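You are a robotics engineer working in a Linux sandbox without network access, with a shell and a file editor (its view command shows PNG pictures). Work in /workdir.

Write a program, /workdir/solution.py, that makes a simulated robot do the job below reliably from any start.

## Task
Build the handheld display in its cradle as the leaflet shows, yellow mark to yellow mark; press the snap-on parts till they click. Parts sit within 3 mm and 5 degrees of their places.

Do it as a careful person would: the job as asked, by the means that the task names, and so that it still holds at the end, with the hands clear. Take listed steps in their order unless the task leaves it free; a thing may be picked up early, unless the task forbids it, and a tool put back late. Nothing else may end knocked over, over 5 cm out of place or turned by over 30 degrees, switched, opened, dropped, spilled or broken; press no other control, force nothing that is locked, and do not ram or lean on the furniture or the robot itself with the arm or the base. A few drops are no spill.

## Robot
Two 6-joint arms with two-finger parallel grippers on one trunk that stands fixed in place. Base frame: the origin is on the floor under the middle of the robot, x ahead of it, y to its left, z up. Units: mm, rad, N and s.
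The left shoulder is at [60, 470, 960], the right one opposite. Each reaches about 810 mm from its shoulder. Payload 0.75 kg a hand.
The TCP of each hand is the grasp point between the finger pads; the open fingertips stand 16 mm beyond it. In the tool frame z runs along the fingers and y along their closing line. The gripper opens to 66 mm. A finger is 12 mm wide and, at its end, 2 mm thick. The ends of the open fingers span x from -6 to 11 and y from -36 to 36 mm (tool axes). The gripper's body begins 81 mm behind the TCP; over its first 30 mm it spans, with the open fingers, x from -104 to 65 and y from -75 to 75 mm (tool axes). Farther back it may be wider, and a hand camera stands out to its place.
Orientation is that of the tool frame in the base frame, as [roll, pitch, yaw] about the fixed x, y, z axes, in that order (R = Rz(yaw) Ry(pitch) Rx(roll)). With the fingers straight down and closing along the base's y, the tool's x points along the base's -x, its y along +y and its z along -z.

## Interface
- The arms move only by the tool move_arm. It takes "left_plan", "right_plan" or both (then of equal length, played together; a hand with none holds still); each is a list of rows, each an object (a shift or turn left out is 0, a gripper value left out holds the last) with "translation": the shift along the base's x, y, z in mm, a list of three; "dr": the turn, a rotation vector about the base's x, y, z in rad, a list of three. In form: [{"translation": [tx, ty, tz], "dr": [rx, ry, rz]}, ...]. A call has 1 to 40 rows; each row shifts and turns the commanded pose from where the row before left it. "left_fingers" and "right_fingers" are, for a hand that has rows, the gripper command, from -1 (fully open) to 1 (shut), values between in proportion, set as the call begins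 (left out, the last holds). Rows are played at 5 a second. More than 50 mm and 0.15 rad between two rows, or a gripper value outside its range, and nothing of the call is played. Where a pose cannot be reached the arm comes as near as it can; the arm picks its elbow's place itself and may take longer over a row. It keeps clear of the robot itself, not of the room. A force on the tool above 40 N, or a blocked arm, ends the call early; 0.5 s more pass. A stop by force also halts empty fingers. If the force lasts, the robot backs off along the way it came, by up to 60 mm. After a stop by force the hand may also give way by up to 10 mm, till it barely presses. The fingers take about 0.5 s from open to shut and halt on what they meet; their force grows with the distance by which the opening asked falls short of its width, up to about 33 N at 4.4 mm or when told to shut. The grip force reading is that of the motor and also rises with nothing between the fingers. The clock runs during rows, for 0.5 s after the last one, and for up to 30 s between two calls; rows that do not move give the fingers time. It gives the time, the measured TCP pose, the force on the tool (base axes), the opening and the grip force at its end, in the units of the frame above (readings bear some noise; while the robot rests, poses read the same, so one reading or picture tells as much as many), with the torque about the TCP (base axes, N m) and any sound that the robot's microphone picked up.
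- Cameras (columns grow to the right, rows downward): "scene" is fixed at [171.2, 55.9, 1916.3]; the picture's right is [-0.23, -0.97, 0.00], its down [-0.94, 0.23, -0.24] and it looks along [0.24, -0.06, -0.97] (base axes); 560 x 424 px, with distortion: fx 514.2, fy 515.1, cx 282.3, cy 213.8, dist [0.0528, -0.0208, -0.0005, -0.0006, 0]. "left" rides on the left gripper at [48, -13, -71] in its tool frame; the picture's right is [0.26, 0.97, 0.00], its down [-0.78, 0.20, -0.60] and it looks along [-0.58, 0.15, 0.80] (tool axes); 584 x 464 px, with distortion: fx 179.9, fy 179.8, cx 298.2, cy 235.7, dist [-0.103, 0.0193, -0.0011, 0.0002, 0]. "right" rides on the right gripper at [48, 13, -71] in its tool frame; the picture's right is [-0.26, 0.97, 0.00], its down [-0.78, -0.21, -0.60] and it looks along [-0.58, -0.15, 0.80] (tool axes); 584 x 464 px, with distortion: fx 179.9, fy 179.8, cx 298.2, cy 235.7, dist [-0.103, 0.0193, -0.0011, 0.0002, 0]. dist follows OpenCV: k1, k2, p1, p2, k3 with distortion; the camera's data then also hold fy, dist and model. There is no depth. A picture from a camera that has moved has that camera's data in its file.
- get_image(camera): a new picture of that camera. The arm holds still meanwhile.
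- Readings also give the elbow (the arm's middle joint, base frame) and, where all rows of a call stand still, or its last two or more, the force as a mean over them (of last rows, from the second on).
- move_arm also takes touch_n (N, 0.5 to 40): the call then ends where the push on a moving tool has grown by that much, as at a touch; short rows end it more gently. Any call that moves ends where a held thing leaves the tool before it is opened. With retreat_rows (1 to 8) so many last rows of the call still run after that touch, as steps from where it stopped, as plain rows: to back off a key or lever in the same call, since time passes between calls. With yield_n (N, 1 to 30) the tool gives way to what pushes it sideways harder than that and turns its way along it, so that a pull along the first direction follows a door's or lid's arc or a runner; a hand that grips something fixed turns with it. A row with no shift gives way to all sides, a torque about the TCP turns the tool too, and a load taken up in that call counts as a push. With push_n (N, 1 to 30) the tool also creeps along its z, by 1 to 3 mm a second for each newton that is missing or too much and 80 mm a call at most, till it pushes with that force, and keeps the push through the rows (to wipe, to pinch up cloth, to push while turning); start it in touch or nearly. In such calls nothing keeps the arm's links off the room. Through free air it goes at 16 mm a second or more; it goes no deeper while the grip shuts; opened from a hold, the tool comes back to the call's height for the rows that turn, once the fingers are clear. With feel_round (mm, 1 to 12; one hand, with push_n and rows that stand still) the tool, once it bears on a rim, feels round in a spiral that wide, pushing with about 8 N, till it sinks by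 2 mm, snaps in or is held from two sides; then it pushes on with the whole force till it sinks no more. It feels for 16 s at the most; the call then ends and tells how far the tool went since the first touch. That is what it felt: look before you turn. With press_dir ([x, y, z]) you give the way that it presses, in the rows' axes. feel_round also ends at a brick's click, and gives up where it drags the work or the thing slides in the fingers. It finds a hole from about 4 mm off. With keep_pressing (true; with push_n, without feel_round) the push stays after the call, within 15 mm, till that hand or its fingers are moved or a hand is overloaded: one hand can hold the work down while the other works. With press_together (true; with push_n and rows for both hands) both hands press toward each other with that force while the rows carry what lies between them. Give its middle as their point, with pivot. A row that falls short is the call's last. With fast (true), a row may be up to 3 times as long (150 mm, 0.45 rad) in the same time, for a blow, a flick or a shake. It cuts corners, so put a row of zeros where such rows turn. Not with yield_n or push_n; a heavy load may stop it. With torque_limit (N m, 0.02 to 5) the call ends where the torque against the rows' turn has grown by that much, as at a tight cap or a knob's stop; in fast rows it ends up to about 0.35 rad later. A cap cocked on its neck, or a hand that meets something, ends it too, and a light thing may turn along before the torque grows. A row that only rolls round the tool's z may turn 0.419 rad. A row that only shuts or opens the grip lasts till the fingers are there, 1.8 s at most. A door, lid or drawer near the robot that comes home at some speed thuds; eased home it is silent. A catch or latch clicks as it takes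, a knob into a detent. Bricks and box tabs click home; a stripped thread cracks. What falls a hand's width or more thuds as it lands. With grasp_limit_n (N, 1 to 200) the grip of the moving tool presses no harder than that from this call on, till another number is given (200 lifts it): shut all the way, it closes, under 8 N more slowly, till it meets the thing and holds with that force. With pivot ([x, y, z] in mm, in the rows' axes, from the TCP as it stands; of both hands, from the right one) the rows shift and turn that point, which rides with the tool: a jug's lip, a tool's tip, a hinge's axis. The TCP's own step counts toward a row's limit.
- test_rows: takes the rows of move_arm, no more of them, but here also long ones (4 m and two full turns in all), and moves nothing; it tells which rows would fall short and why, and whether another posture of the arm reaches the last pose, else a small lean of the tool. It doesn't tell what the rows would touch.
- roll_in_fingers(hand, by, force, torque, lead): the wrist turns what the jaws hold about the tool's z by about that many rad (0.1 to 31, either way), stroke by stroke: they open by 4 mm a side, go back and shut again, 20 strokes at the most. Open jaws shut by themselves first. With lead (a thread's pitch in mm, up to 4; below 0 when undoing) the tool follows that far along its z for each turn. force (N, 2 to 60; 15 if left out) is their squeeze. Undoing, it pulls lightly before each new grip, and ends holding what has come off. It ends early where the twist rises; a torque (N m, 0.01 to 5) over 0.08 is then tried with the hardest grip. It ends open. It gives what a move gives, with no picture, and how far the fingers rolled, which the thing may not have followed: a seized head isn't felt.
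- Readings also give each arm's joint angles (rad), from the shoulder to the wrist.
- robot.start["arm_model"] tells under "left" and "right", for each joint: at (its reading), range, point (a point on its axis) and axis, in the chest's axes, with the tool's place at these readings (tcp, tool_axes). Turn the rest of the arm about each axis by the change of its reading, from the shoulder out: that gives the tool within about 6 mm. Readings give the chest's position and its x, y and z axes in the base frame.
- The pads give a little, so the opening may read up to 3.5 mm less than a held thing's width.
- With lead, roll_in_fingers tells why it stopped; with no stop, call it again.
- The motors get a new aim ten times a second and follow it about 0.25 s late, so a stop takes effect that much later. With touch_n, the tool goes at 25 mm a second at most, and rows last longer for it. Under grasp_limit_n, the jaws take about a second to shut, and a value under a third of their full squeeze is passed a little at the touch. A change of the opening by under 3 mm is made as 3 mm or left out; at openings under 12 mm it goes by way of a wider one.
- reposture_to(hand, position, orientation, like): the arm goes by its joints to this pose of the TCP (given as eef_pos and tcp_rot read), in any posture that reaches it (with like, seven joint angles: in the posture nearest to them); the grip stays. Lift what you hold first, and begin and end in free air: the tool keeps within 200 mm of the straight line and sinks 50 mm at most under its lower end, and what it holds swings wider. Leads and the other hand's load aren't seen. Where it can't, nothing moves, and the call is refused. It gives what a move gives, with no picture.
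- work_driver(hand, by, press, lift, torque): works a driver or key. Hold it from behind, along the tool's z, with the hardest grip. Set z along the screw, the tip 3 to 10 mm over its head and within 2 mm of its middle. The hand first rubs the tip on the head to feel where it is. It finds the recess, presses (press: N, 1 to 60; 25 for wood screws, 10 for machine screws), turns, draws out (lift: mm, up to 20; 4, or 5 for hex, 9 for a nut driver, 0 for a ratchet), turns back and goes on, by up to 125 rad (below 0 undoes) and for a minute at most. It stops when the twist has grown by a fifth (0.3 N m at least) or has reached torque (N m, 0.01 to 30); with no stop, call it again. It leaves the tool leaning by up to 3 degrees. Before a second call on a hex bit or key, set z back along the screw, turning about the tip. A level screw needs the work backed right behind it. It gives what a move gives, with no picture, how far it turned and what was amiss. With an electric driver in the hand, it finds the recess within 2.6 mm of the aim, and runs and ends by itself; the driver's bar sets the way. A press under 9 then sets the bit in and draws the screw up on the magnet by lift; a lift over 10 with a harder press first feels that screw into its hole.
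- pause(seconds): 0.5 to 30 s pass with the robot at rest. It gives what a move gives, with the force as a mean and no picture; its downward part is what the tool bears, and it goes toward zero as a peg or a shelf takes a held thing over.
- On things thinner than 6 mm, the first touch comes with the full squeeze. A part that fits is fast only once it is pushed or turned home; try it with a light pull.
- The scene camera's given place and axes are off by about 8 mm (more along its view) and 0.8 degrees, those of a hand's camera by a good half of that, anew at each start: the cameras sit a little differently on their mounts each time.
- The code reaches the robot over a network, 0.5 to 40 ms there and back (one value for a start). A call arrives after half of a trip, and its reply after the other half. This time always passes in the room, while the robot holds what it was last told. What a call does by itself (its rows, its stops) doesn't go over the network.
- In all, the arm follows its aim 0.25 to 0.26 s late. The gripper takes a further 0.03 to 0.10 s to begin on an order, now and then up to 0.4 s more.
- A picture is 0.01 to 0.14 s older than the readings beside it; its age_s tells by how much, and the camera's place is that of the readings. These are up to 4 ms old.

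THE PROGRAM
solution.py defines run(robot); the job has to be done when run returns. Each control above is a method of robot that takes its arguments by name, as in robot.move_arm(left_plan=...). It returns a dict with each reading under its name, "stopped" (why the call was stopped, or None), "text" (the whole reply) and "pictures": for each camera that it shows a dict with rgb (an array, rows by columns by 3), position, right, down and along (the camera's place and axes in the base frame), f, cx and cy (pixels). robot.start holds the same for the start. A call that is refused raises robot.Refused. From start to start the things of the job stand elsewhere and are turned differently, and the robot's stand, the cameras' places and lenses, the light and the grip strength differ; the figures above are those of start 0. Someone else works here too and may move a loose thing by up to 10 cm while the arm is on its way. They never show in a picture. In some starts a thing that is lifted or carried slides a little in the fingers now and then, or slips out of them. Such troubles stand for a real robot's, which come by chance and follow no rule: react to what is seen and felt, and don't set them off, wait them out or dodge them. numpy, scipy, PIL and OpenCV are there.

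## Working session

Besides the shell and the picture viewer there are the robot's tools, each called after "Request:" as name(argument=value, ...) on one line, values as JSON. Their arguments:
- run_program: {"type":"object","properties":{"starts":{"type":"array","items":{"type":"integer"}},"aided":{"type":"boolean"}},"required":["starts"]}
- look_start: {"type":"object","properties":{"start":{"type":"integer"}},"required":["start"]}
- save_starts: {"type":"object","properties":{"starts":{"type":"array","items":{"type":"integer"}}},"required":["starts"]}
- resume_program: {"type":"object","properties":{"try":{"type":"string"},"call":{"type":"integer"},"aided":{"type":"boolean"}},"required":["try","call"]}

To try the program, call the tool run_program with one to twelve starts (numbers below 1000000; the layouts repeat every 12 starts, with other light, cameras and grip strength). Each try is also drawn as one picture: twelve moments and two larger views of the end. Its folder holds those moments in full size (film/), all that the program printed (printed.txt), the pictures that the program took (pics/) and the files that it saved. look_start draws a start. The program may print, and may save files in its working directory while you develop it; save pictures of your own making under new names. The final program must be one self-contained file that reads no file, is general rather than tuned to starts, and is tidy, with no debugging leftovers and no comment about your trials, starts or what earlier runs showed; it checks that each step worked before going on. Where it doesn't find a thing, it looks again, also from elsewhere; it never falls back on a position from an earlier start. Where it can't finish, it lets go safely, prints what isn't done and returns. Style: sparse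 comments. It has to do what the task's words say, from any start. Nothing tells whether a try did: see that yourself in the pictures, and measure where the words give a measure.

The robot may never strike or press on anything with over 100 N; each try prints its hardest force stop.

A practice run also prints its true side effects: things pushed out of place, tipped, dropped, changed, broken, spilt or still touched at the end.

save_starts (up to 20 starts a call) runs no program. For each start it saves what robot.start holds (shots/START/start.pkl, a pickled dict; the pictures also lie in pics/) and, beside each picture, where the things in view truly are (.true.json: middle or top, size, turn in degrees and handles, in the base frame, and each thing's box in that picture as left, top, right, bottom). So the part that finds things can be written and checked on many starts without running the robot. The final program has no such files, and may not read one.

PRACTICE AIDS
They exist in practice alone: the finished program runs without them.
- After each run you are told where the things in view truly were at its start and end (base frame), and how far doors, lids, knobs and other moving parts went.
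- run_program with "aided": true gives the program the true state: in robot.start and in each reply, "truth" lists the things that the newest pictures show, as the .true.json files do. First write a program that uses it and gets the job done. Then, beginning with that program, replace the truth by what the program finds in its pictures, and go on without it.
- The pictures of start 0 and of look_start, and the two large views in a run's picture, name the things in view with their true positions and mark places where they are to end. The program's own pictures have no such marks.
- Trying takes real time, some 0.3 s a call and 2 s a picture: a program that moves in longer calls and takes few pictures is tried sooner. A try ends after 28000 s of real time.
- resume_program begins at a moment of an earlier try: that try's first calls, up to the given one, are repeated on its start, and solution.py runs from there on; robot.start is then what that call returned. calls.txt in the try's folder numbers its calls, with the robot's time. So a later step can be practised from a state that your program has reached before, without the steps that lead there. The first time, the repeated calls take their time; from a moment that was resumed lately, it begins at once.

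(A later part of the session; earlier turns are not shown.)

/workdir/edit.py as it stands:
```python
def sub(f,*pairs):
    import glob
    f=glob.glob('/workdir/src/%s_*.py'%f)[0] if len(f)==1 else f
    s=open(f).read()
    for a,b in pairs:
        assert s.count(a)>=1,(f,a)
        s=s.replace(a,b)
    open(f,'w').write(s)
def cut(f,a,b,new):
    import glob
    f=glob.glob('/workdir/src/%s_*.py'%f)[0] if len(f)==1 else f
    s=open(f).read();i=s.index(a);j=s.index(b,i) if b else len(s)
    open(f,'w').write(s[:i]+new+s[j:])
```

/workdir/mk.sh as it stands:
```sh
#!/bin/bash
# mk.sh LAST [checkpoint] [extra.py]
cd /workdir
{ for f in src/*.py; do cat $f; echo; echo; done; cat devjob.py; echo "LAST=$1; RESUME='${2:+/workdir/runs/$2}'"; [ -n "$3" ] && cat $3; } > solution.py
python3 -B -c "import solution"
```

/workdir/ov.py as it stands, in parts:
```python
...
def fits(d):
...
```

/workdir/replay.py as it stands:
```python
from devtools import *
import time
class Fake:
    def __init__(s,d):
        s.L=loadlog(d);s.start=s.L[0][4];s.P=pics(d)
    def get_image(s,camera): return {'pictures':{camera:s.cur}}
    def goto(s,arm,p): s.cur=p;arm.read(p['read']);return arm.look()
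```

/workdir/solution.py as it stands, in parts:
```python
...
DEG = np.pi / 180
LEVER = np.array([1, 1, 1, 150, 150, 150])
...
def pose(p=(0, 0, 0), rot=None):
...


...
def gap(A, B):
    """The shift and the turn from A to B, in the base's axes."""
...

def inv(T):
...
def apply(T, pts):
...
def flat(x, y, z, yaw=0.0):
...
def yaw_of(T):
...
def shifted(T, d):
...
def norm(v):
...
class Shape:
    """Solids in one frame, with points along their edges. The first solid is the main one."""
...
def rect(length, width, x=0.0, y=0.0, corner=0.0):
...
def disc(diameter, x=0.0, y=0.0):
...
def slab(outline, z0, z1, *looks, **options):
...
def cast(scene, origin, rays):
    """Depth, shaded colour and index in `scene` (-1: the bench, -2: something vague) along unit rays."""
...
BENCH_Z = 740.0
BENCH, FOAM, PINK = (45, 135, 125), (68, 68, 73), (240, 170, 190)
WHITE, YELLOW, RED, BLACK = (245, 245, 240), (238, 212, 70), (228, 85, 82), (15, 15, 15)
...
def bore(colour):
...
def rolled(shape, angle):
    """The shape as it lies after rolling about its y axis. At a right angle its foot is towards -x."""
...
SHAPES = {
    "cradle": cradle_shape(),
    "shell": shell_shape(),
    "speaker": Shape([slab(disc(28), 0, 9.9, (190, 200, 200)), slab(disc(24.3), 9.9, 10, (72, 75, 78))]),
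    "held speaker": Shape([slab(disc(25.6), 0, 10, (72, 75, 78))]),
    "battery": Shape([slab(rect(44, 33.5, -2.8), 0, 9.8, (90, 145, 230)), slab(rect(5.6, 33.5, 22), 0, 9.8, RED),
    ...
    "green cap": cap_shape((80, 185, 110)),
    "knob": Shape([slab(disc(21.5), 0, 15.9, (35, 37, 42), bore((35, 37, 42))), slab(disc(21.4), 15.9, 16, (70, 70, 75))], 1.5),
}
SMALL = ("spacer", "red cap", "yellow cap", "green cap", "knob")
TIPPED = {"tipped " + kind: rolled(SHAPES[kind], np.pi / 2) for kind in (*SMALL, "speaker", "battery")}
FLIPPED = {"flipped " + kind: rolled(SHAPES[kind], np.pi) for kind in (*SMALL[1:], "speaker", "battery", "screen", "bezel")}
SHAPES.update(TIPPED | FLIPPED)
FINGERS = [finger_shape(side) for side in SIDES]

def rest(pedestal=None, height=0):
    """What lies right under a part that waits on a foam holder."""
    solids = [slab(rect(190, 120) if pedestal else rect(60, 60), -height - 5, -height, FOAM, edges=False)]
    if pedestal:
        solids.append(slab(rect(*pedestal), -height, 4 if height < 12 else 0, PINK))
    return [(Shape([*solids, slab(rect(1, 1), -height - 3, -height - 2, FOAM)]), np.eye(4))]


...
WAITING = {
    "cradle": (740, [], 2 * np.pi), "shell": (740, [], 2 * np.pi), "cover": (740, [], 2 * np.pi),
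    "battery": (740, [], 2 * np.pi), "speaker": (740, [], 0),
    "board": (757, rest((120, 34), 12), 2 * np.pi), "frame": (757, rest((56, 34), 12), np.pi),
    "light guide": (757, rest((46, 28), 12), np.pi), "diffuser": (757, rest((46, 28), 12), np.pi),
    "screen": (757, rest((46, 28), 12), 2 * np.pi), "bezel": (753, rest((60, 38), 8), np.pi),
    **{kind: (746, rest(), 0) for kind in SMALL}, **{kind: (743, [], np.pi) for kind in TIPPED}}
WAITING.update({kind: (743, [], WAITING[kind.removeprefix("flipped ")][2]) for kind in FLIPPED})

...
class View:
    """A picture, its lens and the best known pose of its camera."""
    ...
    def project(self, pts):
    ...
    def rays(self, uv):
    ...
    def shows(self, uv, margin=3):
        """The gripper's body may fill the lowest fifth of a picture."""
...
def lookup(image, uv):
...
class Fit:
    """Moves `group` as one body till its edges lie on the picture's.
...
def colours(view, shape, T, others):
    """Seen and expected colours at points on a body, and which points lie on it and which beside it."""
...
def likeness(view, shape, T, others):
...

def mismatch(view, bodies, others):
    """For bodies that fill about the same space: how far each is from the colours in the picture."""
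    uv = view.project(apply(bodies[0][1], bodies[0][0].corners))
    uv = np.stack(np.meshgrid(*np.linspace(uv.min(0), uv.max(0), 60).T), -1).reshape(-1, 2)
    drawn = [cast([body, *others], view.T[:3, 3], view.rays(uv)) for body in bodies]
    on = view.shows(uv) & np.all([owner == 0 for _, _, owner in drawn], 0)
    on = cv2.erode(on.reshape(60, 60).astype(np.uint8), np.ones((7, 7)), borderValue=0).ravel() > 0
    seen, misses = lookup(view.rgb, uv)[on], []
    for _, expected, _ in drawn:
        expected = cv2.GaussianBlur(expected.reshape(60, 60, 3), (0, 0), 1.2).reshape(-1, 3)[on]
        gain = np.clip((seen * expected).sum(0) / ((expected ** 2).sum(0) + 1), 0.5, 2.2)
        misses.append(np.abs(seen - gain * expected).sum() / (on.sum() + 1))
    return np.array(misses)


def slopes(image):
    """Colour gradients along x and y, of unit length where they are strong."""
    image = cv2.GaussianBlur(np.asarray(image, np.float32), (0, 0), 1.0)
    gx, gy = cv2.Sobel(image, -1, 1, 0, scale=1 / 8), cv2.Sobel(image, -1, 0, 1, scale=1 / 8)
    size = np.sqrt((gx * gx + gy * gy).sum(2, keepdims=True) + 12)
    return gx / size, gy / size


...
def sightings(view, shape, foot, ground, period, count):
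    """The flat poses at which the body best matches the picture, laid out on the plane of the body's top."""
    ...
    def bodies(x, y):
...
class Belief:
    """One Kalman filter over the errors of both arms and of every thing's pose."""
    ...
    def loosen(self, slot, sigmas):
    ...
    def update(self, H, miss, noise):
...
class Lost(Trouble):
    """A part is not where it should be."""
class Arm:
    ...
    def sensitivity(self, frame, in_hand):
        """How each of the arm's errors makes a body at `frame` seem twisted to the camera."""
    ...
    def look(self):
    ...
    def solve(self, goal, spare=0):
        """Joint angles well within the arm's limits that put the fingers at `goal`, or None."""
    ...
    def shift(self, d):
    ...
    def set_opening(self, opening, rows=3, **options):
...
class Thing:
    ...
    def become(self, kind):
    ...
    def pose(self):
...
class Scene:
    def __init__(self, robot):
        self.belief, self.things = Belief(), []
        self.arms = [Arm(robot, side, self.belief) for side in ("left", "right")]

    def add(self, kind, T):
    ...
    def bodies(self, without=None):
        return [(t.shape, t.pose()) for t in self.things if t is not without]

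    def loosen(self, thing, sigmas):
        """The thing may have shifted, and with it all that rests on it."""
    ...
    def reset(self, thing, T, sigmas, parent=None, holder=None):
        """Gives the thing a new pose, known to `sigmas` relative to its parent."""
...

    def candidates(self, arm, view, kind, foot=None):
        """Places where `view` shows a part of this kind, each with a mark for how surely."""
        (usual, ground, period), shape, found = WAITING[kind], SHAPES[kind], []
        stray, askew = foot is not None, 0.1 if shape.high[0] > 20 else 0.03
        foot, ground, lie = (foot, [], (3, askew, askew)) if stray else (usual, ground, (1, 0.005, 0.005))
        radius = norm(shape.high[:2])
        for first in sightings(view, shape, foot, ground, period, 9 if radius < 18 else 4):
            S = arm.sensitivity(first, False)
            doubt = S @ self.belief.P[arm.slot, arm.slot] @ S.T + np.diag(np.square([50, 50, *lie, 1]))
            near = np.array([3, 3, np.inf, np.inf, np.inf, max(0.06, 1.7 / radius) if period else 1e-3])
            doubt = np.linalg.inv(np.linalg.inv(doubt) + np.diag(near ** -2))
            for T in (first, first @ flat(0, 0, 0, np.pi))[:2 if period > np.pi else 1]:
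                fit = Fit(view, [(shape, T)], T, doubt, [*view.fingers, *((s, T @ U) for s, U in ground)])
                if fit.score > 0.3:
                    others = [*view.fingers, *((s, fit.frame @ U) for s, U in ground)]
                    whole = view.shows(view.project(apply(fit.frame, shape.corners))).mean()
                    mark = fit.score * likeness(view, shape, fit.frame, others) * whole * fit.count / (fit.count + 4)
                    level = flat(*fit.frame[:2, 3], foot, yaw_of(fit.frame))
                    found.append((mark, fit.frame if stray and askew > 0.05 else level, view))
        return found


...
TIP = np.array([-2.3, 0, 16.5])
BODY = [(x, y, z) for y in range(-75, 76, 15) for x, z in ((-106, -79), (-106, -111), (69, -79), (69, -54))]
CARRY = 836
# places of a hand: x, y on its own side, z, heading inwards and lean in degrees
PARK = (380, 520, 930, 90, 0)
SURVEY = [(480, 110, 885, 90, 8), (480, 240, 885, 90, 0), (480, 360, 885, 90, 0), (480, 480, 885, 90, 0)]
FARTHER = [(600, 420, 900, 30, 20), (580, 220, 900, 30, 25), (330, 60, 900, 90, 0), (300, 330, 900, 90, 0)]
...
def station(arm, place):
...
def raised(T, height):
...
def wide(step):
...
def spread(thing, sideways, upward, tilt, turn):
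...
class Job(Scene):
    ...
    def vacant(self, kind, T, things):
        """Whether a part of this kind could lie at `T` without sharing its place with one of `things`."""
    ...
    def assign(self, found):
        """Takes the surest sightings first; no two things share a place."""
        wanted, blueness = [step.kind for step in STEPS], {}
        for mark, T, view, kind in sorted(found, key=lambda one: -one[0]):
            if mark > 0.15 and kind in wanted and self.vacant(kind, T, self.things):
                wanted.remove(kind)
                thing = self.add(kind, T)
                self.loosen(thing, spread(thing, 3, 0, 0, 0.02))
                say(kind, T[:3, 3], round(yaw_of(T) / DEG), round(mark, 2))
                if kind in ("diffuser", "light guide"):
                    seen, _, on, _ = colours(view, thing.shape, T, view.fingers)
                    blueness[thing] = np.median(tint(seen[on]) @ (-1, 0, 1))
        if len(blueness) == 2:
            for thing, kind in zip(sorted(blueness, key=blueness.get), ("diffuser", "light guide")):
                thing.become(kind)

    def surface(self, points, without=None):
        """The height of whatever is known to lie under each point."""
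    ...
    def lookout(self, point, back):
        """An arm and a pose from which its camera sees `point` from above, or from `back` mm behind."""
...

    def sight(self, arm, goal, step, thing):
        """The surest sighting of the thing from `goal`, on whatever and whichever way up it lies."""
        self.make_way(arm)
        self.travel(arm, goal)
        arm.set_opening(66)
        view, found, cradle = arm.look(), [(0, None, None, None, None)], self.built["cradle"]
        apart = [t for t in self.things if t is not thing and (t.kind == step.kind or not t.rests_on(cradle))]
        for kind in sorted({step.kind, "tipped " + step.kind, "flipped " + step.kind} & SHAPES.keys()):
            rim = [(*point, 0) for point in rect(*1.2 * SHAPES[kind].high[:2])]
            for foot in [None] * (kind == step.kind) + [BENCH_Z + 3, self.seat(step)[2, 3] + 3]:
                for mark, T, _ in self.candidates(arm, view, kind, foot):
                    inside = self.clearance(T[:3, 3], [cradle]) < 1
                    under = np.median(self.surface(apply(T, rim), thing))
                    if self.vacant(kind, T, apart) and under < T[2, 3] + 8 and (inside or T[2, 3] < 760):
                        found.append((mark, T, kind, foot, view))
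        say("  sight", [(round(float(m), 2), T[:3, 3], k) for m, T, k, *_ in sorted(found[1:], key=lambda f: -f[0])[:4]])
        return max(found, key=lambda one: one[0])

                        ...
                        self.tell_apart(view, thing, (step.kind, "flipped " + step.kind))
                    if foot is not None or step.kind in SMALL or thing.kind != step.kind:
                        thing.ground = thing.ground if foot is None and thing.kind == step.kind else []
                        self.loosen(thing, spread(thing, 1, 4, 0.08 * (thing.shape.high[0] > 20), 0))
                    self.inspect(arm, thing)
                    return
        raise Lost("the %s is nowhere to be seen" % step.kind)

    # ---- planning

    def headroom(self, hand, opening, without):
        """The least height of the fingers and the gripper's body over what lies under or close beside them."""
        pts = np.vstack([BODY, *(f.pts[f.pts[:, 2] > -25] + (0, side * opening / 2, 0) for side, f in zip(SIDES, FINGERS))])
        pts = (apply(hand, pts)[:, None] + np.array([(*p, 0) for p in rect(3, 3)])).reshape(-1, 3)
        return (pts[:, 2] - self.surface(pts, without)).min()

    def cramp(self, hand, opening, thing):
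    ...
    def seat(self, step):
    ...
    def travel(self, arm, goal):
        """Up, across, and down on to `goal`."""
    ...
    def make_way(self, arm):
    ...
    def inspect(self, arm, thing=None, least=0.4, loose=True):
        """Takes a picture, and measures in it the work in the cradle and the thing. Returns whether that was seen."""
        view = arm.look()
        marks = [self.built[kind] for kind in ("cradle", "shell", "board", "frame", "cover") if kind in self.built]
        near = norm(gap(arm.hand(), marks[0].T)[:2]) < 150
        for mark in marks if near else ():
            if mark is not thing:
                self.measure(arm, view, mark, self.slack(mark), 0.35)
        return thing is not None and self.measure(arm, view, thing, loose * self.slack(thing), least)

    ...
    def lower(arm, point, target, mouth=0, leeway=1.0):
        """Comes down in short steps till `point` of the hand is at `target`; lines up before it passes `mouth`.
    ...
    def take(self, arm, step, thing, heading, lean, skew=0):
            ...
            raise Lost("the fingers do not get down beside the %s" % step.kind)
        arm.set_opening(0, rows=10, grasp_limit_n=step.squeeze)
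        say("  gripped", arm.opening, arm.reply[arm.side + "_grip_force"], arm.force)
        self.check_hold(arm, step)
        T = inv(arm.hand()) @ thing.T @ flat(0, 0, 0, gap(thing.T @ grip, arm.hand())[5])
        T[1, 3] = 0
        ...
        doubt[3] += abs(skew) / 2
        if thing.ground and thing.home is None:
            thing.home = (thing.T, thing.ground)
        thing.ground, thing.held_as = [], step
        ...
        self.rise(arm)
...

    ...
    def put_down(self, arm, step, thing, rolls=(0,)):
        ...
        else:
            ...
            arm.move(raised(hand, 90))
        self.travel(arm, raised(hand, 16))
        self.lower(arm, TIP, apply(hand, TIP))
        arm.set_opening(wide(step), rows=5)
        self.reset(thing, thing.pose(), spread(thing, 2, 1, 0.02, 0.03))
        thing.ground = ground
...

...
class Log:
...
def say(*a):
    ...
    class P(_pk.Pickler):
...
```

```bash
cd /workdir && python3 - <<'EOF'
from edit import *
sub('c',('''FLIPPED = {"flipped " + kind: rolled(SHAPES[kind], np.pi) for kind in (*SMALL[1:], "speaker", "battery", "screen", "bezel")}
''','''FLIPPED = {"flipped " + kind: rolled(SHAPES[kind], np.pi) for kind in (*SMALL[1:], "speaker", "screen")}
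FLIPPED["flipped battery"] = Shape([slab(rect(49.6, 33.5), 0, 9.8, (90, 145, 230))])
'''),
('''    "knob": Shape([slab(disc(21.5), 0, 15.9, (35, 37, 42), bore((35, 37, 42))), slab(disc(21.4), 15.9, 16, (70, 70, 75))], 1.5),
''','''    "knob": Shape([slab(disc(21.5), 0.1, 15.9, (35, 37, 42)), slab(disc(21.4), 15.9, 16, (70, 70, 75)),
                   slab(disc(21.4), 0, 0.1, (70, 70, 75), bore((40, 40, 45)), edges=False)], 1.5),
'''),
('''def rest(pedestal=None, height=0):''','''def floor(colour):
    return [(Shape([slab(rect(300, 300), -1, 0, colour, edges=False)]), np.eye(4))]


def rest(pedestal=None, height=0):'''),
('''    return [(Shape([*solids, slab(rect(1, 1), -height - 3, -height - 2, FOAM)]), np.eye(4))]''','''    return [(Shape([solid]), np.eye(4)) for solid in solids]'''),
('''WAITING.update({kind: (743, [], WAITING[kind.removeprefix("flipped ")][2]) for kind in FLIPPED})''',
'''WAITING.update({kind: (740, [], min(WAITING[kind.removeprefix("flipped ")][2], np.pi)) for kind in FLIPPED})'''),
('(743, [], np.pi) for kind in TIPPED','(740, [], np.pi) for kind in TIPPED'))
cut('d','def mismatch(','def slopes','''def mismatch(view, corners, scenes, inside=False):
    """How far the picture is from each scene's colours round `corners`, or just inside the scenes' first bodies."""
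    uv = view.project(corners)
    uv = np.stack(np.meshgrid(*np.linspace(uv.min(0) - 4, uv.max(0) + 4, 60).T), -1).reshape(-1, 2)
    drawn, on = [cast(scene, view.T[:3, 3], view.rays(uv)) for scene in scenes], view.shows(uv)
    if inside:
        on &= np.all([owner == 0 for _, _, owner in drawn], 0)
        on = cv2.erode(on.reshape(60, 60).astype(np.uint8), np.ones((5, 5))).ravel() > 0
    seen, misses = lookup(view.rgb, uv)[on], []
    for _, expected, _ in drawn:
        expected = cv2.GaussianBlur(expected.reshape(60, 60, 3), (0, 0), 1.0).reshape(-1, 3)[on]
        gain = np.clip((seen * expected).sum(0) / ((expected ** 2).sum(0) + 1), 0.5, 2.2)
        misses.append(np.abs(seen - gain * expected).sum() / (on.sum() + 1))
    return np.array(misses) + 1


''')
cut('g','    def candidates(','FUZZ =','''    def assess(self, arm, view, kind, first, lie, ground, scenery=()):
        """Fits a part of this kind near `first`, each way round. Yields marks for how surely it is there, and poses."""
        shape, period = SHAPES[kind], WAITING[kind][2]
        S = arm.sensitivity(first, False)
        doubt = S @ self.belief.P[arm.slot, arm.slot] @ S.T + np.diag(np.square([50, 50, *lie, 1]))
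        near = np.array([3, 3, np.inf, np.inf, np.inf, max(0.06, 1.7 / norm(shape.high[:2])) if period else 1e-3])
        doubt = np.linalg.inv(np.linalg.inv(doubt) + np.diag(near ** -2))
        for T in (first, first @ flat(0, 0, 0, np.pi))[:2 if period > np.pi else 1]:
            others = [*view.fingers, *scenery, *((s, T @ U) for s, U in ground)]
            fit = Fit(view, [(shape, T)], T, doubt, others)
            if fit.score > 0.3:
                others = [*view.fingers, *scenery, *((s, fit.frame @ U) for s, U in ground)]
                whole = view.shows(view.project(apply(fit.frame, shape.corners))).mean()
                yield fit.score * likeness(view, shape, fit.frame, others) * whole * fit.count / (fit.count + 4), fit.frame

    def candidates(self, arm, view, kind):
        """Places where `view` shows a part of this kind as it waits for its turn, each with its mark."""
        (foot, ground, period), shape = WAITING[kind], SHAPES[kind]
        return [(mark, flat(*T[:2, 3], foot, yaw_of(T)), view)
                for first in sightings(view, shape, foot, ground, period, 9 if norm(shape.high[:2]) < 18 else 4)
                for mark, T in self.assess(arm, view, kind, first, (1, 0.005, 0.005), ground)]


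''')
sub('g',('''self.belief, self.things = Belief(), []''','''self.belief, self.things, self.pedestals = Belief(), [], []'''),
('''for t in self.things if t is not without]
''','''for t in self.things if t is not without] + self.pedestals
'''))
cut('h','    def sight(self','    # ---- planning','''    def strays(self, arm, view, step, thing, kind):
        """Sightings of a thing that may lie on anything: marks, poses, and what else is under it."""
        shape, eye, scenery, tried = SHAPES[kind], view.T[:3, 3], self.bodies(thing), []
        large, rim = shape.high[0] > 20, [(*point, 0) for point in rect(*1.2 * shape.high[:2])]
        work = self.built[[name for name in MARKS if name in self.built][-1]].shape.solids[0]
        for foot, colour in ((BENCH_Z, BENCH), (BENCH_Z + 5.5, FOAM), (BENCH_Z + 8.5, WHITE), (self.seat(step)[2, 3], work.colour)):
            for T in sightings(view, shape, foot, floor(colour), WAITING[kind][2], 3 if large else 5):
                sight = apply(T, (0, 0, shape.face)) - eye
                for _ in range(2):
                    under = self.surface(apply(T, rim), thing)
                    ground = floor(FOAM) if colour is FOAM and under.max() < foot else []
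                    rest = foot if ground else under.mean() if large else np.sort(under)[1]
                    T = shifted(T, sight * (rest - T[2, 3]) / sight[2])
                if all(norm(gap(T, U) * LEVER ** 0.5) > 2 for U in tried):
                    tried.append(T)
                    askew = 0.12 if large else 0.03
                    for mark, U in self.assess(arm, view, kind, T, (3, askew, askew), ground, scenery):
                        yield mark, U if large else flat(*U[:2, 3], T[2, 3], yaw_of(U)), ground

    def explains(self, view, thing, kind, T, ground):
        """How much of the picture's mismatch is left if the thing is taken to lie at `T`."""
        others = [*self.bodies(thing), *view.fingers, *((s, T @ U) for s, U in ground)]
        there, gone = mismatch(view, apply(T, SHAPES[kind].corners), [[(SHAPES[kind], T), *others], others])
        return there / gone

    def sight(self, arm, goal, step, thing):
        """The surest sighting of the thing from `goal`, on whatever and whichever way up it lies."""
        self.make_way(arm)
        self.travel(arm, goal)
        arm.set_opening(66)
        return self.recognise(arm, arm.look(), step, thing)

    def recognise(self, arm, view, step, thing):
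        twins = [t for t in self.things if t is not thing and t.kind == step.kind]
        ground = WAITING[step.kind][1]
        found = [(mark, T, step.kind, ground) for mark, T, _ in self.candidates(arm, view, step.kind)
                 if self.surface(T[None, :3, 3], thing)[0] < T[2, 3] + 6]
        for kind in sorted({step.kind, "tipped " + step.kind, "flipped " + step.kind} & SHAPES.keys()):
            found += [(mark, T, kind, ground) for mark, T, ground in self.strays(arm, view, step, thing, kind)]
        found = [(mark, T, kind, ground, view) for mark, T, kind, ground in found
                 if mark > 0.15 and self.vacant(kind, T, twins) and self.explains(view, thing, kind, T, ground) < 0.95]
        say("  sight", [(round(float(m), 2), T[:3, 3].round().tolist(), k) for m, T, k, *_ in sorted(found, key=lambda f: -f[0])[:3]])
        return max(found, key=lambda one: one[0], default=(0, None, None, None, None))

    def tell_apart(self, view, thing, kinds):
        """Settles which of `kinds` the thing is, and which way round, by its colours."""
        ways = list(product(kinds, [thing.T, thing.T @ flat(0, 0, 0, np.pi)][:1 + bool(thing.period)]))
        misses = mismatch(view, apply(thing.T, thing.shape.corners),
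                          [[(SHAPES[kind], T), *self.bodies(thing), *view.fingers] for kind, T in ways], inside=True)
        say("  tell apart", [(k, round(yaw_of(T) / DEG)) for k, T in ways], misses)
        kind, thing.T = ways[(misses * [1.03 if kind in FLIPPED else 1 for kind, _ in ways]).argmin()]
        thing.become(kind)

    def find(self, step, thing):
        """Looks for a thing that is not where it was: first near by, then all over the bench."""
        last = np.r_[thing.pose()[:2, 3], BENCH_Z]
        self.reset(thing, flat(*last[:2], 0), np.zeros(6))
        arms = sorted(self.arms, key=lambda arm: -arm.sign * last[1])
        spots = [*self.lookout(last, 45), *self.lookout(last, -45),
                 *((arm, station(arm, place)) for arm in arms for place in SURVEY + FARTHER)]
        for arm, goal in [spot for spot in spots if spot[0].solve(spot[1]) is not None][:SWEEP]:
            mark, T, *_ = self.sight(arm, goal, step, thing)
            for arm, goal in self.lookout(T[:3, 3], 25) if mark > 0.18 else ():
                mark, T, kind, ground, view = self.sight(arm, goal, step, thing)
                if mark > 0.27:
                    thing.become(kind)
                    self.reset(thing, T, spread(thing, 2, 0.4, 0.003, 1 / thing.shape.high[0]))
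                    if "flipped " + step.kind in FLIPPED and kind not in TIPPED:
                        self.tell_apart(view, thing, (step.kind, "flipped " + step.kind))
                    thing.ground = ground
                    if len(ground) < 2:
                        self.loosen(thing, spread(thing, 1, 3, 0.08 * (thing.shape.high[0] > 20), 0))
                    self.inspect(arm, thing)
                    return
        raise Lost("the %s is nowhere to be seen" % step.kind)

''')
sub('h',('''CARRY = 836
''','''CARRY = 836
MARKS = ("cradle", "shell", "board", "frame", "cover")
SWEEP = 99
'''),('''for kind in ("cradle", "shell", "board", "frame", "cover") if kind in self.built]''','''for kind in MARKS if kind in self.built]'''),
('''                self.loosen(thing, spread(thing, 3, 0, 0, 0.02))
''','''                self.loosen(thing, spread(thing, 3, 0, 0, 0.02))
                self.pedestals += [(shape, T) for shape, _ in thing.ground[1:]]
'''),
('''        self.travel(arm, raised(hand, 16))
        self.lower(arm, TIP, apply(hand, TIP))
        arm.set_opening(wide(step), rows=5)''','''        self.travel(arm, raised(hand, 16))
        if self.lower(arm, TIP, apply(hand, TIP) + (0, 0, 0.7)) > 0.4:
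            arm.shift((0, 0, 3))
        arm.set_opening(wide(step), rows=5)'''),
('''        if thing.ground and thing.home is None:''','''        if thing.ground and thing.home is None and not thing.tries:'''))
EOF
cat > t45.py <<'EOF'
# t45.py RUN cp kind calls... : offline stray recognition with the scene of the nearest fit record
from ov import *
import solution as S
S.say=lambda *a:print('   ',*a)
def scene(d,n,kind):
    F=fits(d);e=[e for e in F if e[0]<=n][-1]
    R=Fake(d);S.LOG=None
    J=S.Job(R);step=[s for s in S.STEPS if s.kind==kind][0];thing=None
    for k,T in e[10]:
        t=J.add(k,T)
        if k in S.MARKS and abs(T[1,3]+8)<25 and abs(T[0,3]-500)<25 or k=='cradle': J.built[k]=t
    for k,T in F[-1][10]:pass
    for s in S.STEPS:
        if s.kind==step.base and s.kind not in J.built or s.kind in('shell','board') and s.kind not in J.built:
            t=S.copy(J.built['cradle']);t.T=J.seat(s);J.built[s.kind]=t
    c=[t for t in J.things if t.kind.endswith(kind)]
    thing=min(c,key=lambda t:S.norm(t.T[:2,3]-(400,0)))
    J.belief.P[:64,:64]*=1e-3
    return J,R,step,thing
if __name__=='__main__':
    d=glob.glob('runs/'+sys.argv[1]+'*')[0];kind=sys.argv[2]
    for n in map(int,sys.argv[3:]):
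        J,R,step,thing=scene(d,n,kind);p=[p for p in R.P if p['n']>=n][0]
        arm=J.arms[p['cam']=='right'] if 'cam' in p else None
        F=fits(d);e=[e for e in F if e[1]==arm.side and e[0]<=n][-1];q=[x for x in R.P if x['n']==e[0]][0]
        v=R.goto(arm,p);C=e[6]@S.inv(S.View(q).T);v.T=C@S.View(p).T
        v.fingers=[(s,v.T@S.inv(e[6])@e[8]@S.pose((0,sd*33,0))) for sd,s in zip(S.SIDES,S.FINGERS)]
        t=time.time();r=J.recognise(arm,v,step,thing);print(n,'%.1fs'%(time.time()-t))
        if r[0] and 'flipped '+kind in S.FLIPPED and r[2] not in S.TIPPED:
            thing.become(r[2]);thing.T=r[1];J.tell_apart(v,thing,(kind,'flipped '+kind))
EOF
./mk.sh 18; grep -n "def pics" -A14 devtools.py
```

```text
(no output)
```

```bash
cd /workdir && ls && wc -l src/*.py && cat mk.sh && grep -n "def pics" *.py; cat t45.py
```

```text
armfit.py
calib8.py
cmp.py
devjob.py
devlog.py
devtools.py
e1.py
e2.py
edit.py
exp1.py
exp10.py
exp11.py
exp12.py
exp13.py
exp14.py
exp15.py
exp16.py
exp2.py
exp3.py
exp4.py
exp5.py
exp6.py
exp7.py
exp8.py
exp9.py
fing1.py
fing2.py
fing3.py
kin.py
lib.py
m_cover.py
m_rest.py
m_shell.py
mdl.py
mk.sh
ov.py
pics
plot3.py
plot5.py
pv.py
r1.py
r2.py
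r3.py
r4.py
r5.py
replay.py
runs
shots
show.py
solution.py
src
start0
t1.py
t10.py
t11.py
t12.py
t13.py
t14.py
t15.py
t16.py
t17.py
t18.py
t19.py
t2.py
t20.py
t21.py
t22.py
t23.py
t24.py
t25.py
t26.py
t27.py
t28.py
t29.py
t3.py
t30.py
t31.py
t32.py
t33.py
t34.py
t35.py
t36.py
t37.py
t38.py
t39.py
t4.py
t40.py
t41.py
t42.py
t43.py
t44.py
t45.py
t5.py
t6.py
t7.py
t8.py
t9.py
tmp
   93 src/a_head.py
   97 src/b_solids.py
  149 src/c_parts.py
  302 src/d_vision.py
   37 src/e_belief.py
  285 src/f_arm.py
  122 src/g_scene.py
  696 src/h_job.py
 1781 total
#!/bin/bash
# mk.sh LAST [checkpoint] [extra.py]
cd /workdir
{ for f in src/*.py; do cat $f; echo; echo; done; cat devjob.py; echo "LAST=$1; RESUME='${2:+/workdir/runs/$2}'"; [ -n "$3" ] && cat $3; } > solution.py
python3 -B -c "import solution"
lib.py:56:def pics(n):
# t45.py RUN cp kind calls... : offline stray recognition with the scene of the nearest fit record
from ov import *
import solution as S
S.say=lambda *a:print('   ',*a)
def scene(d,n,kind):
    F=fits(d);e=[e for e in F if e[0]<=n][-1]
    R=Fake(d);S.LOG=None
    J=S.Job(R);step=[s for s in S.STEPS if s.kind==kind][0];thing=None
    for k,T in e[10]:
        t=J.add(k,T)
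        if k in S.MARKS and abs(T[1,3]+8)<25 and abs(T[0,3]-500)<25 or k=='cradle': J.built[k]=t
    for k,T in F[-1][10]:pass
    for s in S.STEPS:
        if s.kind==step.base and s.kind not in J.built or s.kind in('shell','board') and s.kind not in J.built:
            t=S.copy(J.built['cradle']);t.T=J.seat(s);J.built[s.kind]=t
    c=[t for t in J.things if t.kind.endswith(kind)]
    thing=min(c,key=lambda t:S.norm(t.T[:2,3]-(400,0)))
    J.belief.P[:64,:64]*=1e-3
    return J,R,step,thing
if __name__=='__main__':
    d=glob.glob('runs/'+sys.argv[1]+'*')[0];kind=sys.argv[2]
    for n in map(int,sys.argv[3:]):
        J,R,step,thing=scene(d,n,kind);p=[p for p in R.P if p['n']>=n][0]
        arm=J.arms[p['cam']=='right'] if 'cam' in p else None
        F=fits(d);e=[e for e in F if e[1]==arm.side and e[0]<=n][-1];q=[x for x in R.P if x['n']==e[0]][0]
        v=R.goto(arm,p);C=e[6]@S.inv(S.View(q).T);v.T=C@S.View(p).T
        v.fingers=[(s,v.T@S.inv(e[6])@e[8]@S.pose((0,sd*33,0))) for sd,s in zip(S.SIDES,S.FINGERS)]
        t=time.time();r=J.recognise(arm,v,step,thing);print(n,'%.1fs'%(time.time()-t))
        if r[0] and 'flipped '+kind in S.FLIPPED and r[2] not in S.TIPPED:
            thing.become(r[2]);thing.T=r[1];J.tell_apart(v,thing,(kind,'flipped '+kind))
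```

```bash
cd /workdir && cat src/a_head.py src/b_solids.py src/c_parts.py
```

```text
"""Assembles the handheld display in its cradle, guided by the two hand cameras."""
from collections import namedtuple
from copy import copy
from itertools import product

import cv2
import numpy as np
from numpy.lib.stride_tricks import sliding_window_view
from scipy.linalg import block_diag
from scipy.ndimage import gaussian_filter1d
from scipy.spatial import ConvexHull
from scipy.spatial.transform import Rotation

cv2.setNumThreads(1)
DEG = np.pi / 180
LEVER = np.array([1, 1, 1, 150, 150, 150])


# ---------------------------------------------------------------- poses (4 x 4, mm)

def pose(p=(0, 0, 0), rot=None):
    T = np.eye(4)
    T[:3, 3] = p
    if rot is not None:
        T[:3, :3] = rot
    return T


def rotation(v):
    return cv2.Rodrigues(np.asarray(v, float))[0]


def twist(d):
    return pose(d[:3], rotation(d[3:]))


def untwist(T):
    return np.r_[T[:3, 3], Rotation.from_matrix(T[:3, :3]).as_rotvec()]


def gap(A, B):
    """The shift and the turn from A to B, in the base's axes."""
    return np.r_[B[:3, 3] - A[:3, 3], Rotation.from_matrix(B[:3, :3] @ A[:3, :3].T).as_rotvec()]


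def inv(T):
    return pose(-T[:3, :3].T @ T[:3, 3], T[:3, :3].T)


def apply(T, pts):
    return np.asarray(pts, float) @ T[:3, :3].T + T[:3, 3]


def flat(x, y, z, yaw=0.0):
    return pose((x, y, z), rotation((0, 0, yaw)))


def leaning(heading, lean):
    """Tool axes with the camera's side towards `heading` and the fingers leaning that way by `lean`."""
    return rotation((0, 0, heading)) @ rotation((0, np.pi - lean, 0)) @ rotation((0, 0, np.pi))


def yaw_of(T):
    return np.arctan2(T[1, 0] - T[0, 1], T[0, 0] + T[1, 1])


def tilt_of(T):
    return np.arccos(np.clip(T[2, 2], -1, 1))


def shifted(T, d):
    return pose(T[:3, 3] + d, T[:3, :3])


def wrap(a, period=2 * np.pi):
    return (a + period / 2) % period - period / 2


def norm(v):
    return np.linalg.norm(v, axis=-1)


def adjoint(T):
    """Carries a twist from the frame T to the frame that T is given in."""
    R, (x, y, z) = T[:3, :3], T[:3, 3]
    return np.block([[R, np.array([[0, -z, y], [z, 0, -x], [-y, x, 0]]) @ R], [np.zeros((3, 3)), R]])


def root(covariance):
    values, vectors = np.linalg.eigh(covariance)
    return vectors * np.sqrt(np.maximum(values, 0))


# ---------------------------------------------------------------- solid models

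class Solid:
    """A convex body, less the convex bodies in `cuts`. A vague one looks too different in each light to go by."""

    def __init__(self, pts, colour=None, cuts=(), edges=True, vague=False):
        self.pts, self.cuts, self.has_edges, self.vague = np.asarray(pts, float), cuts, edges and not vague, vague
        self.colour = None if colour is None else np.asarray(colour, float)
        hull = ConvexHull(self.pts)
        eq = hull.equations
        face = (np.abs((eq[:, None] - eq[None]) * [1, 1, 1, 0.02]).max(2) < 2e-3).argmax(1)
        self.planes = eq[np.unique(face)]
        self.centre = (self.pts.min(0) + self.pts.max(0)) / 2
        self.radius = norm(self.pts - self.centre).max()
        self.edges = sorted((*sorted(np.delete(tri, k)), eq[i, :3].tolist(), eq[j, :3].tolist())
                            for i, tri in enumerate(hull.simplices) for k, j in enumerate(hull.neighbors[i])
                            if face[i] < face[j])

    def span(self, origin, rays):
        """Where each ray enters and leaves, and the faces there."""
        slope = rays @ self.planes[:, :3].T
        slope[slope == 0] = 1e-12
        t = -(self.planes[:, :3] @ origin + self.planes[:, 3]) / slope
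        near, far = np.where(slope < 0, t, -np.inf), np.where(slope > 0, t, np.inf)
        i, j, k = near.argmax(1), far.argmin(1), np.arange(len(rays))
        return near[k, i], far[k, j], self.planes[i, :3], self.planes[j, :3]

    def hit(self, origin, rays):
        t, leave, normal, _ = self.span(origin, rays)
        colour = np.tile(self.colour, (len(rays), 1))
        spans = [cut.span(origin, rays) for cut in self.cuts]
        for _ in range(min(len(spans), 2)):
            for cut, (t0, t1, _, n1) in zip(self.cuts, spans):
                inside = (t0 <= t + 1e-6) & (t1 > t)
                t[inside], normal[inside] = t1[inside], -n1[inside]
                colour[inside] = self.colour if cut.colour is None else cut.colour
        return np.where((t < leave) & (t > 0), t, np.inf), normal, colour


class Shape:
    """Solids in one frame, with points along their edges. The first solid is the main one."""

    def __init__(self, solids, step=2.5, glossy=False):
        self.solids, self.face, self.glossy, self.light, rows = solids, solids[0].pts[:, 2].max(), glossy, 1.0, []
        for body in [b for s in solids for b in (s, *s.cuts) if b.has_edges]:
            for i, j, n0, n1 in body.edges:
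                a, d = body.pts[i], body.pts[j] - body.pts[i]
                count = max(1, int(norm(d) / step + 0.37))
                rows += [[*(a + d * (k + 0.5) / count), *(d / count), *n0, *n1] for k in range(count)]
        rows = np.array(rows).reshape(-1, 4, 3)
        self.pts, self.along, self.n0, self.n1 = rows.transpose(1, 0, 2)
        self.sharp = (self.n0 * self.n1).sum(1) < 0.8
        self.corners = np.vstack([s.pts for s in solids])
        self.low, self.high = self.corners.min(0), self.corners.max(0)


def loft(*layers):
    return [(x, y, z) for outline, z in layers for x, y in outline]


def rect(length, width, x=0.0, y=0.0, corner=0.0):
    a, b = length / 2, width / 2
    if not corner:
        return [(x + sx * a, y + sy * b) for sx in (-1, 1) for sy in (-1, 1)]
    return [(x + sx * (a - corner + corner * np.cos(t)), y + sy * (b - corner + corner * np.sin(t)))
            for sx in (-1, 1) for sy in (-1, 1) for t in np.linspace(0, np.pi / 2, 4)]


def disc(diameter, x=0.0, y=0.0):
    n = 12 if diameter < 10 else 20 if diameter < 25 else 32
    r = diameter / 2 / np.cos(0.8 * np.pi / n)
    return [(x + r * np.cos(t), y + r * np.sin(t)) for t in np.arange(n) * 2 * np.pi / n]


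def slab(outline, z0, z1, *looks, **options):
    return Solid(loft((outline, z0), (outline, z1)), *looks, **options)


def cast(scene, origin, rays):
    """Depth, shaded colour and index in `scene` (-1: the bench, -2: something vague) along unit rays."""
    depth = np.where(rays[:, 2] < -1e-3, (BENCH_Z - origin[2]) / np.minimum(rays[:, 2], -1e-3), 1e6)
    colour, owner = np.tile(np.array(BENCH, float), (len(rays), 1)), np.full(len(rays), -1)
    for index, (shape, T) in enumerate(scene):
        o, local = apply(inv(T), origin), rays @ T[:3, :3]
        for solid in shape.solids:
            v = solid.centre - o
            reach = v @ v - solid.radius ** 2
            near = np.flatnonzero(local @ v > np.sqrt(reach)) if reach > 0 else np.arange(len(rays))
            if len(near):
                t, normal, albedo = solid.hit(o, local[near])
                first = t < depth[near]
                k = near[first]
                depth[k], owner[k] = t[first], -2 if solid.vague else index
                colour[k] = shape.light * albedo[first] * (0.6 + 0.4 * np.maximum(normal[first] @ T[2, :3], 0))[:, None]
    return depth, colour, owner


# ---------------------------------------------------------------- the parts (x towards the yellow end, foot at z = 0)

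BENCH_Z = 740.0
BENCH, FOAM, PINK = (45, 135, 125), (68, 68, 73), (240, 170, 190)
WHITE, YELLOW, RED, BLACK = (245, 245, 240), (238, 212, 70), (228, 85, 82), (15, 15, 15)
SIDES = (-1, 1)
POSTS = [(60 * i, 15 * j) for i in SIDES for j in SIDES]


def guide(length, width, x, y, z0, z1, z2, vague=False):
    """A white bar with a roof."""
    ridge = rect(length, 0.2, x, y) if length > width else rect(0.2, width, x, y)
    return Solid(loft((rect(length, width, x, y), z0), (rect(length, width, x, y), z1), (ridge, z2)), WHITE, vague=vague)


def cradle_shape():
    return Shape([slab(rect(196.2, 103.3), 0, 8.5, (205, 212, 215)), slab(rect(10, 40, 91.2), 8.5, 8.7, (240, 228, 110)),
                  *(guide(7, 43.5, 79.6 * i, 0, 8.5, 13.9, 18.9, True) for i in SIDES),
                  *(guide(27, 7, 57 * i, 33.15 * j, 8.5, 13.9, 18.9, True) for i in SIDES for j in SIDES),
                  *(slab(disc(3.6, 90.5 * i, 44.3 * j), 8.5, 8.8, (70, 72, 75)) for i in SIDES for j in SIDES)])


def shell_shape():
    grey, dark = (95, 100, 108), (60, 64, 70)
    return Shape([
        slab(rect(150, 57.7, corner=4), 0.5, 12.8, grey, [slab(rect(144.4, 52, corner=1.5), 3.7, 12.81, edges=False)]),
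        slab(disc(35, 30.2), 3.7, 6.5, (125, 130, 138), [slab(disc(29.4, 30.2), 3.69, 6.51, dark)]),
        slab(rect(6.2, 24.3, 2.2), 3.7, 4.5, RED), slab(rect(3, 24, 74), 8, 14.4, YELLOW),
        *(slab(disc(4.7, *p), 3.7, 21.5, (125, 100, 25)) for p in POSTS),
        *(Solid(loft((disc(4.7, *p), 21.5), (disc(2.4, *p), 24)), (200, 160, 60)) for p in POSTS),
        *(slab(rect(1.7, 44.5, 71.5 * i), 3.7, 15.2, dark, edges=False) for i in SIDES),
        *(slab(rect(23.7, 1.7, 58 * i, 25.1 * j), 3.7, 15.2, dark, edges=False) for i in SIDES for j in SIDES)])


def board_shape():
    steel = (185, 190, 190)
    keys = [body for y in (-16, 0, 16) for body in (
        slab(rect(8, 8, 27, y), 1.6, 7.5, steel), slab(disc(6.6, 27, y), 7.5, 19.7, (45, 45, 48)),
        slab(disc(4.5, 27, y), 19.7, 24.4, WHITE))]
    return Shape([
        slab(rect(137, 46), 0, 1.6, (58, 140, 85), [slab(disc(5.6, *p), -0.01, 1.61) for p in POSTS]),
        *(guide(2.7, 16, x, 0, 1.6, 4, 6.2) for x in (-50.3, 10.3)),
        *(guide(12, 2.7, x, 17.5 * j, 1.6, 4, 6.2) for x in (-40, 0) for j in SIDES),
        slab(rect(14, 14, -30), 1.6, 1.7, (75, 75, 80)), *keys, slab(rect(14, 12, 54), 1.6, 9.3, steel),
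        slab(disc(8.5, 54), 9.3, 19.2, (110, 140, 130)), slab(disc(4.4, 54), 19.2, 28.6, (150, 160, 160))])


def frame_shape():
    notches = [slab(rect(21.4, 6.72, 0, 19.65 * j), 3.19, 12.01) for j in SIDES]
    return Shape([slab(rect(68, 46), 3.2, 12, WHITE, [slab(rect(59.2, 41.2), 5.8, 12.01, WHITE, edges=False), *notches]),
                  slab(rect(56, 31), 0, 3.2, WHITE)])


def bezel_shape():
    return Shape([slab(rect(72.4, 50.4), 4, 5, (135, 150, 155), [slab(rect(54, 35), 3.99, 5.01)]),
                  slab(rect(72.4, 50.4), 0, 4, (80, 85, 90), [slab(rect(70, 48), -0.01, 4.01)])])


def cover_shape():
    holes = [disc(11.6, 54), rect(54, 35, -20), *(disc(9.6, 27, y) for y in (-16, 0, 16))]
    return Shape([slab(rect(150, 58), 0, 22, (242, 180, 90), [
        *(slab(hole, 19.9, 22.01) for hole in holes), slab(rect(145, 53), -0.01, 20, (90, 60, 30), edges=False)])])


def finger_shape(side):
    def across(x, z):
        return [(x, side * (-0.1 + (16 - z) * 0.0918), z), (x, side * (1.94 + (16 - z) * 0.405), z)]

    wedge = [p for x, z in ((4.3, 16), (-5.4, 16), (16.1, -40), (14, -50), (-28.2, -50)) for p in across(x, z)]
    knuckle = [(x, side * y, z) for x, z in disc(18.3, 14.6, -49.8) for y in (6.5, 24.9 - (z + 49.8) / 10)]
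    heel = [(x, side * y, z) for y in (5.5, 25)
            for x, z in ((-27.5, -47), (-29.6, -54.5), (-27, -57), (-21, -58.8), (15, -58.8), (15, -47))]
    stem = [(x, side * y, z) for x in (-22, 14) for y in (6.7, 26) for z in (-55, -85)]
    return Shape([Solid(np.add(pts, (3.1, 0, 0.5)), BLACK, edges=sharp)
                  for pts, sharp in ((wedge, True), (knuckle, True), (heel, False), (stem, False))], 1.5)


def bore(colour):
    return [slab(disc(5.4), -0.01, 6, np.multiply(colour, 0.55), edges=False)]


def cap_shape(colour):
    return Shape([slab(disc(12.8), 0, 12, colour, bore(colour))], 1.5)


def rolled(shape, angle):
    """The shape as it lies after rolling about its y axis. At a right angle its foot is towards -x."""
    def moved(solid):
        return Solid(apply(T, solid.pts), solid.colour, [moved(cut) for cut in solid.cuts], solid.has_edges)

    T = twist(np.array([0, 0, 0, 0, angle, 0]))
    corners = apply(T, shape.corners)
    T[:3, 3] = -(corners[:, 0].min() + corners[:, 0].max()) / 2, 0, -corners[:, 2].min()
    return Shape([moved(solid) for solid in shape.solids], 1.5, shape.glossy)


SHAPES = {
    "cradle": cradle_shape(),
    "shell": shell_shape(),
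    "speaker": Shape([slab(disc(28), 0, 9.9, (190, 200, 200)), slab(disc(24.3), 9.9, 10, (72, 75, 78))]),
    "held speaker": Shape([slab(disc(25.6), 0, 10, (72, 75, 78))]),
    "battery": Shape([slab(rect(44, 33.5, -2.8), 0, 9.8, (90, 145, 230)), slab(rect(5.6, 33.5, 22), 0, 9.8, RED),
                      slab(rect(34, 4.5, -3), 9.8, 9.82, (140, 175, 235), edges=False)]),
    "spacer": Shape([slab(disc(12), 0, 13, WHITE, [slab(disc(5.5), -0.01, 13.01, (110, 110, 110))])], 1.5),
    "board": board_shape(),
    "frame": frame_shape(),
    "light guide": Shape([slab(rect(58, 40), 0, 3, (190, 230, 245))]),
    "diffuser": Shape([slab(rect(58, 40), 0, 1, WHITE)]),
    "screen": Shape([slab(rect(58, 40), 0, 2, (38, 42, 46)), slab(rect(4.2, 28.4, -26.9), 2, 2.2, (215, 160, 50))],
                    glossy=True),
    "bezel": bezel_shape(),
    "cover": cover_shape(),
    "red cap": cap_shape(RED),
    "yellow cap": cap_shape(YELLOW),
    "green cap": cap_shape((80, 185, 110)),
    "knob": Shape([slab(disc(21.5), 0.1, 15.9, (35, 37, 42)), slab(disc(21.4), 15.9, 16, (70, 70, 75)),
                   slab(disc(21.4), 0, 0.1, (70, 70, 75), bore((40, 40, 45)), edges=False)], 1.5),
}
SMALL = ("spacer", "red cap", "yellow cap", "green cap", "knob")
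TIPPED = {"tipped " + kind: rolled(SHAPES[kind], np.pi / 2) for kind in (*SMALL, "speaker", "battery")}
FLIPPED = {"flipped " + kind: rolled(SHAPES[kind], np.pi) for kind in (*SMALL[1:], "speaker", "screen")}
FLIPPED["flipped battery"] = Shape([slab(rect(49.6, 33.5), 0, 9.8, (90, 145, 230))])
SHAPES.update(TIPPED | FLIPPED)
FINGERS = [finger_shape(side) for side in SIDES]


def floor(colour):
    return [(Shape([slab(rect(300, 300), -1, 0, colour, edges=False)]), np.eye(4))]


def rest(pedestal=None, height=0):
    """What lies right under a part that waits on a foam holder."""
    solids = [slab(rect(190, 120) if pedestal else rect(60, 60), -height - 5, -height, FOAM, edges=False)]
    if pedestal:
        solids.append(slab(rect(*pedestal), -height, 4 if height < 12 else 0, PINK))
    return [(Shape([solid]), np.eye(4)) for solid in solids]


# for each part: the height of its foot while it waits, what it waits on, and the turn after which it looks alike
WAITING = {
    "cradle": (740, [], 2 * np.pi), "shell": (740, [], 2 * np.pi), "cover": (740, [], 2 * np.pi),
    "battery": (740, [], 2 * np.pi), "speaker": (740, [], 0),
    "board": (757, rest((120, 34), 12), 2 * np.pi), "frame": (757, rest((56, 34), 12), np.pi),
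    "light guide": (757, rest((46, 28), 12), np.pi), "diffuser": (757, rest((46, 28), 12), np.pi),
    "screen": (757, rest((46, 28), 12), 2 * np.pi), "bezel": (753, rest((60, 38), 8), np.pi),
    **{kind: (746, rest(), 0) for kind in SMALL}, **{kind: (740, [], np.pi) for kind in TIPPED}}
WAITING.update({kind: (740, [], min(WAITING[kind.removeprefix("flipped ")][2], np.pi)) for kind in FLIPPED})
```

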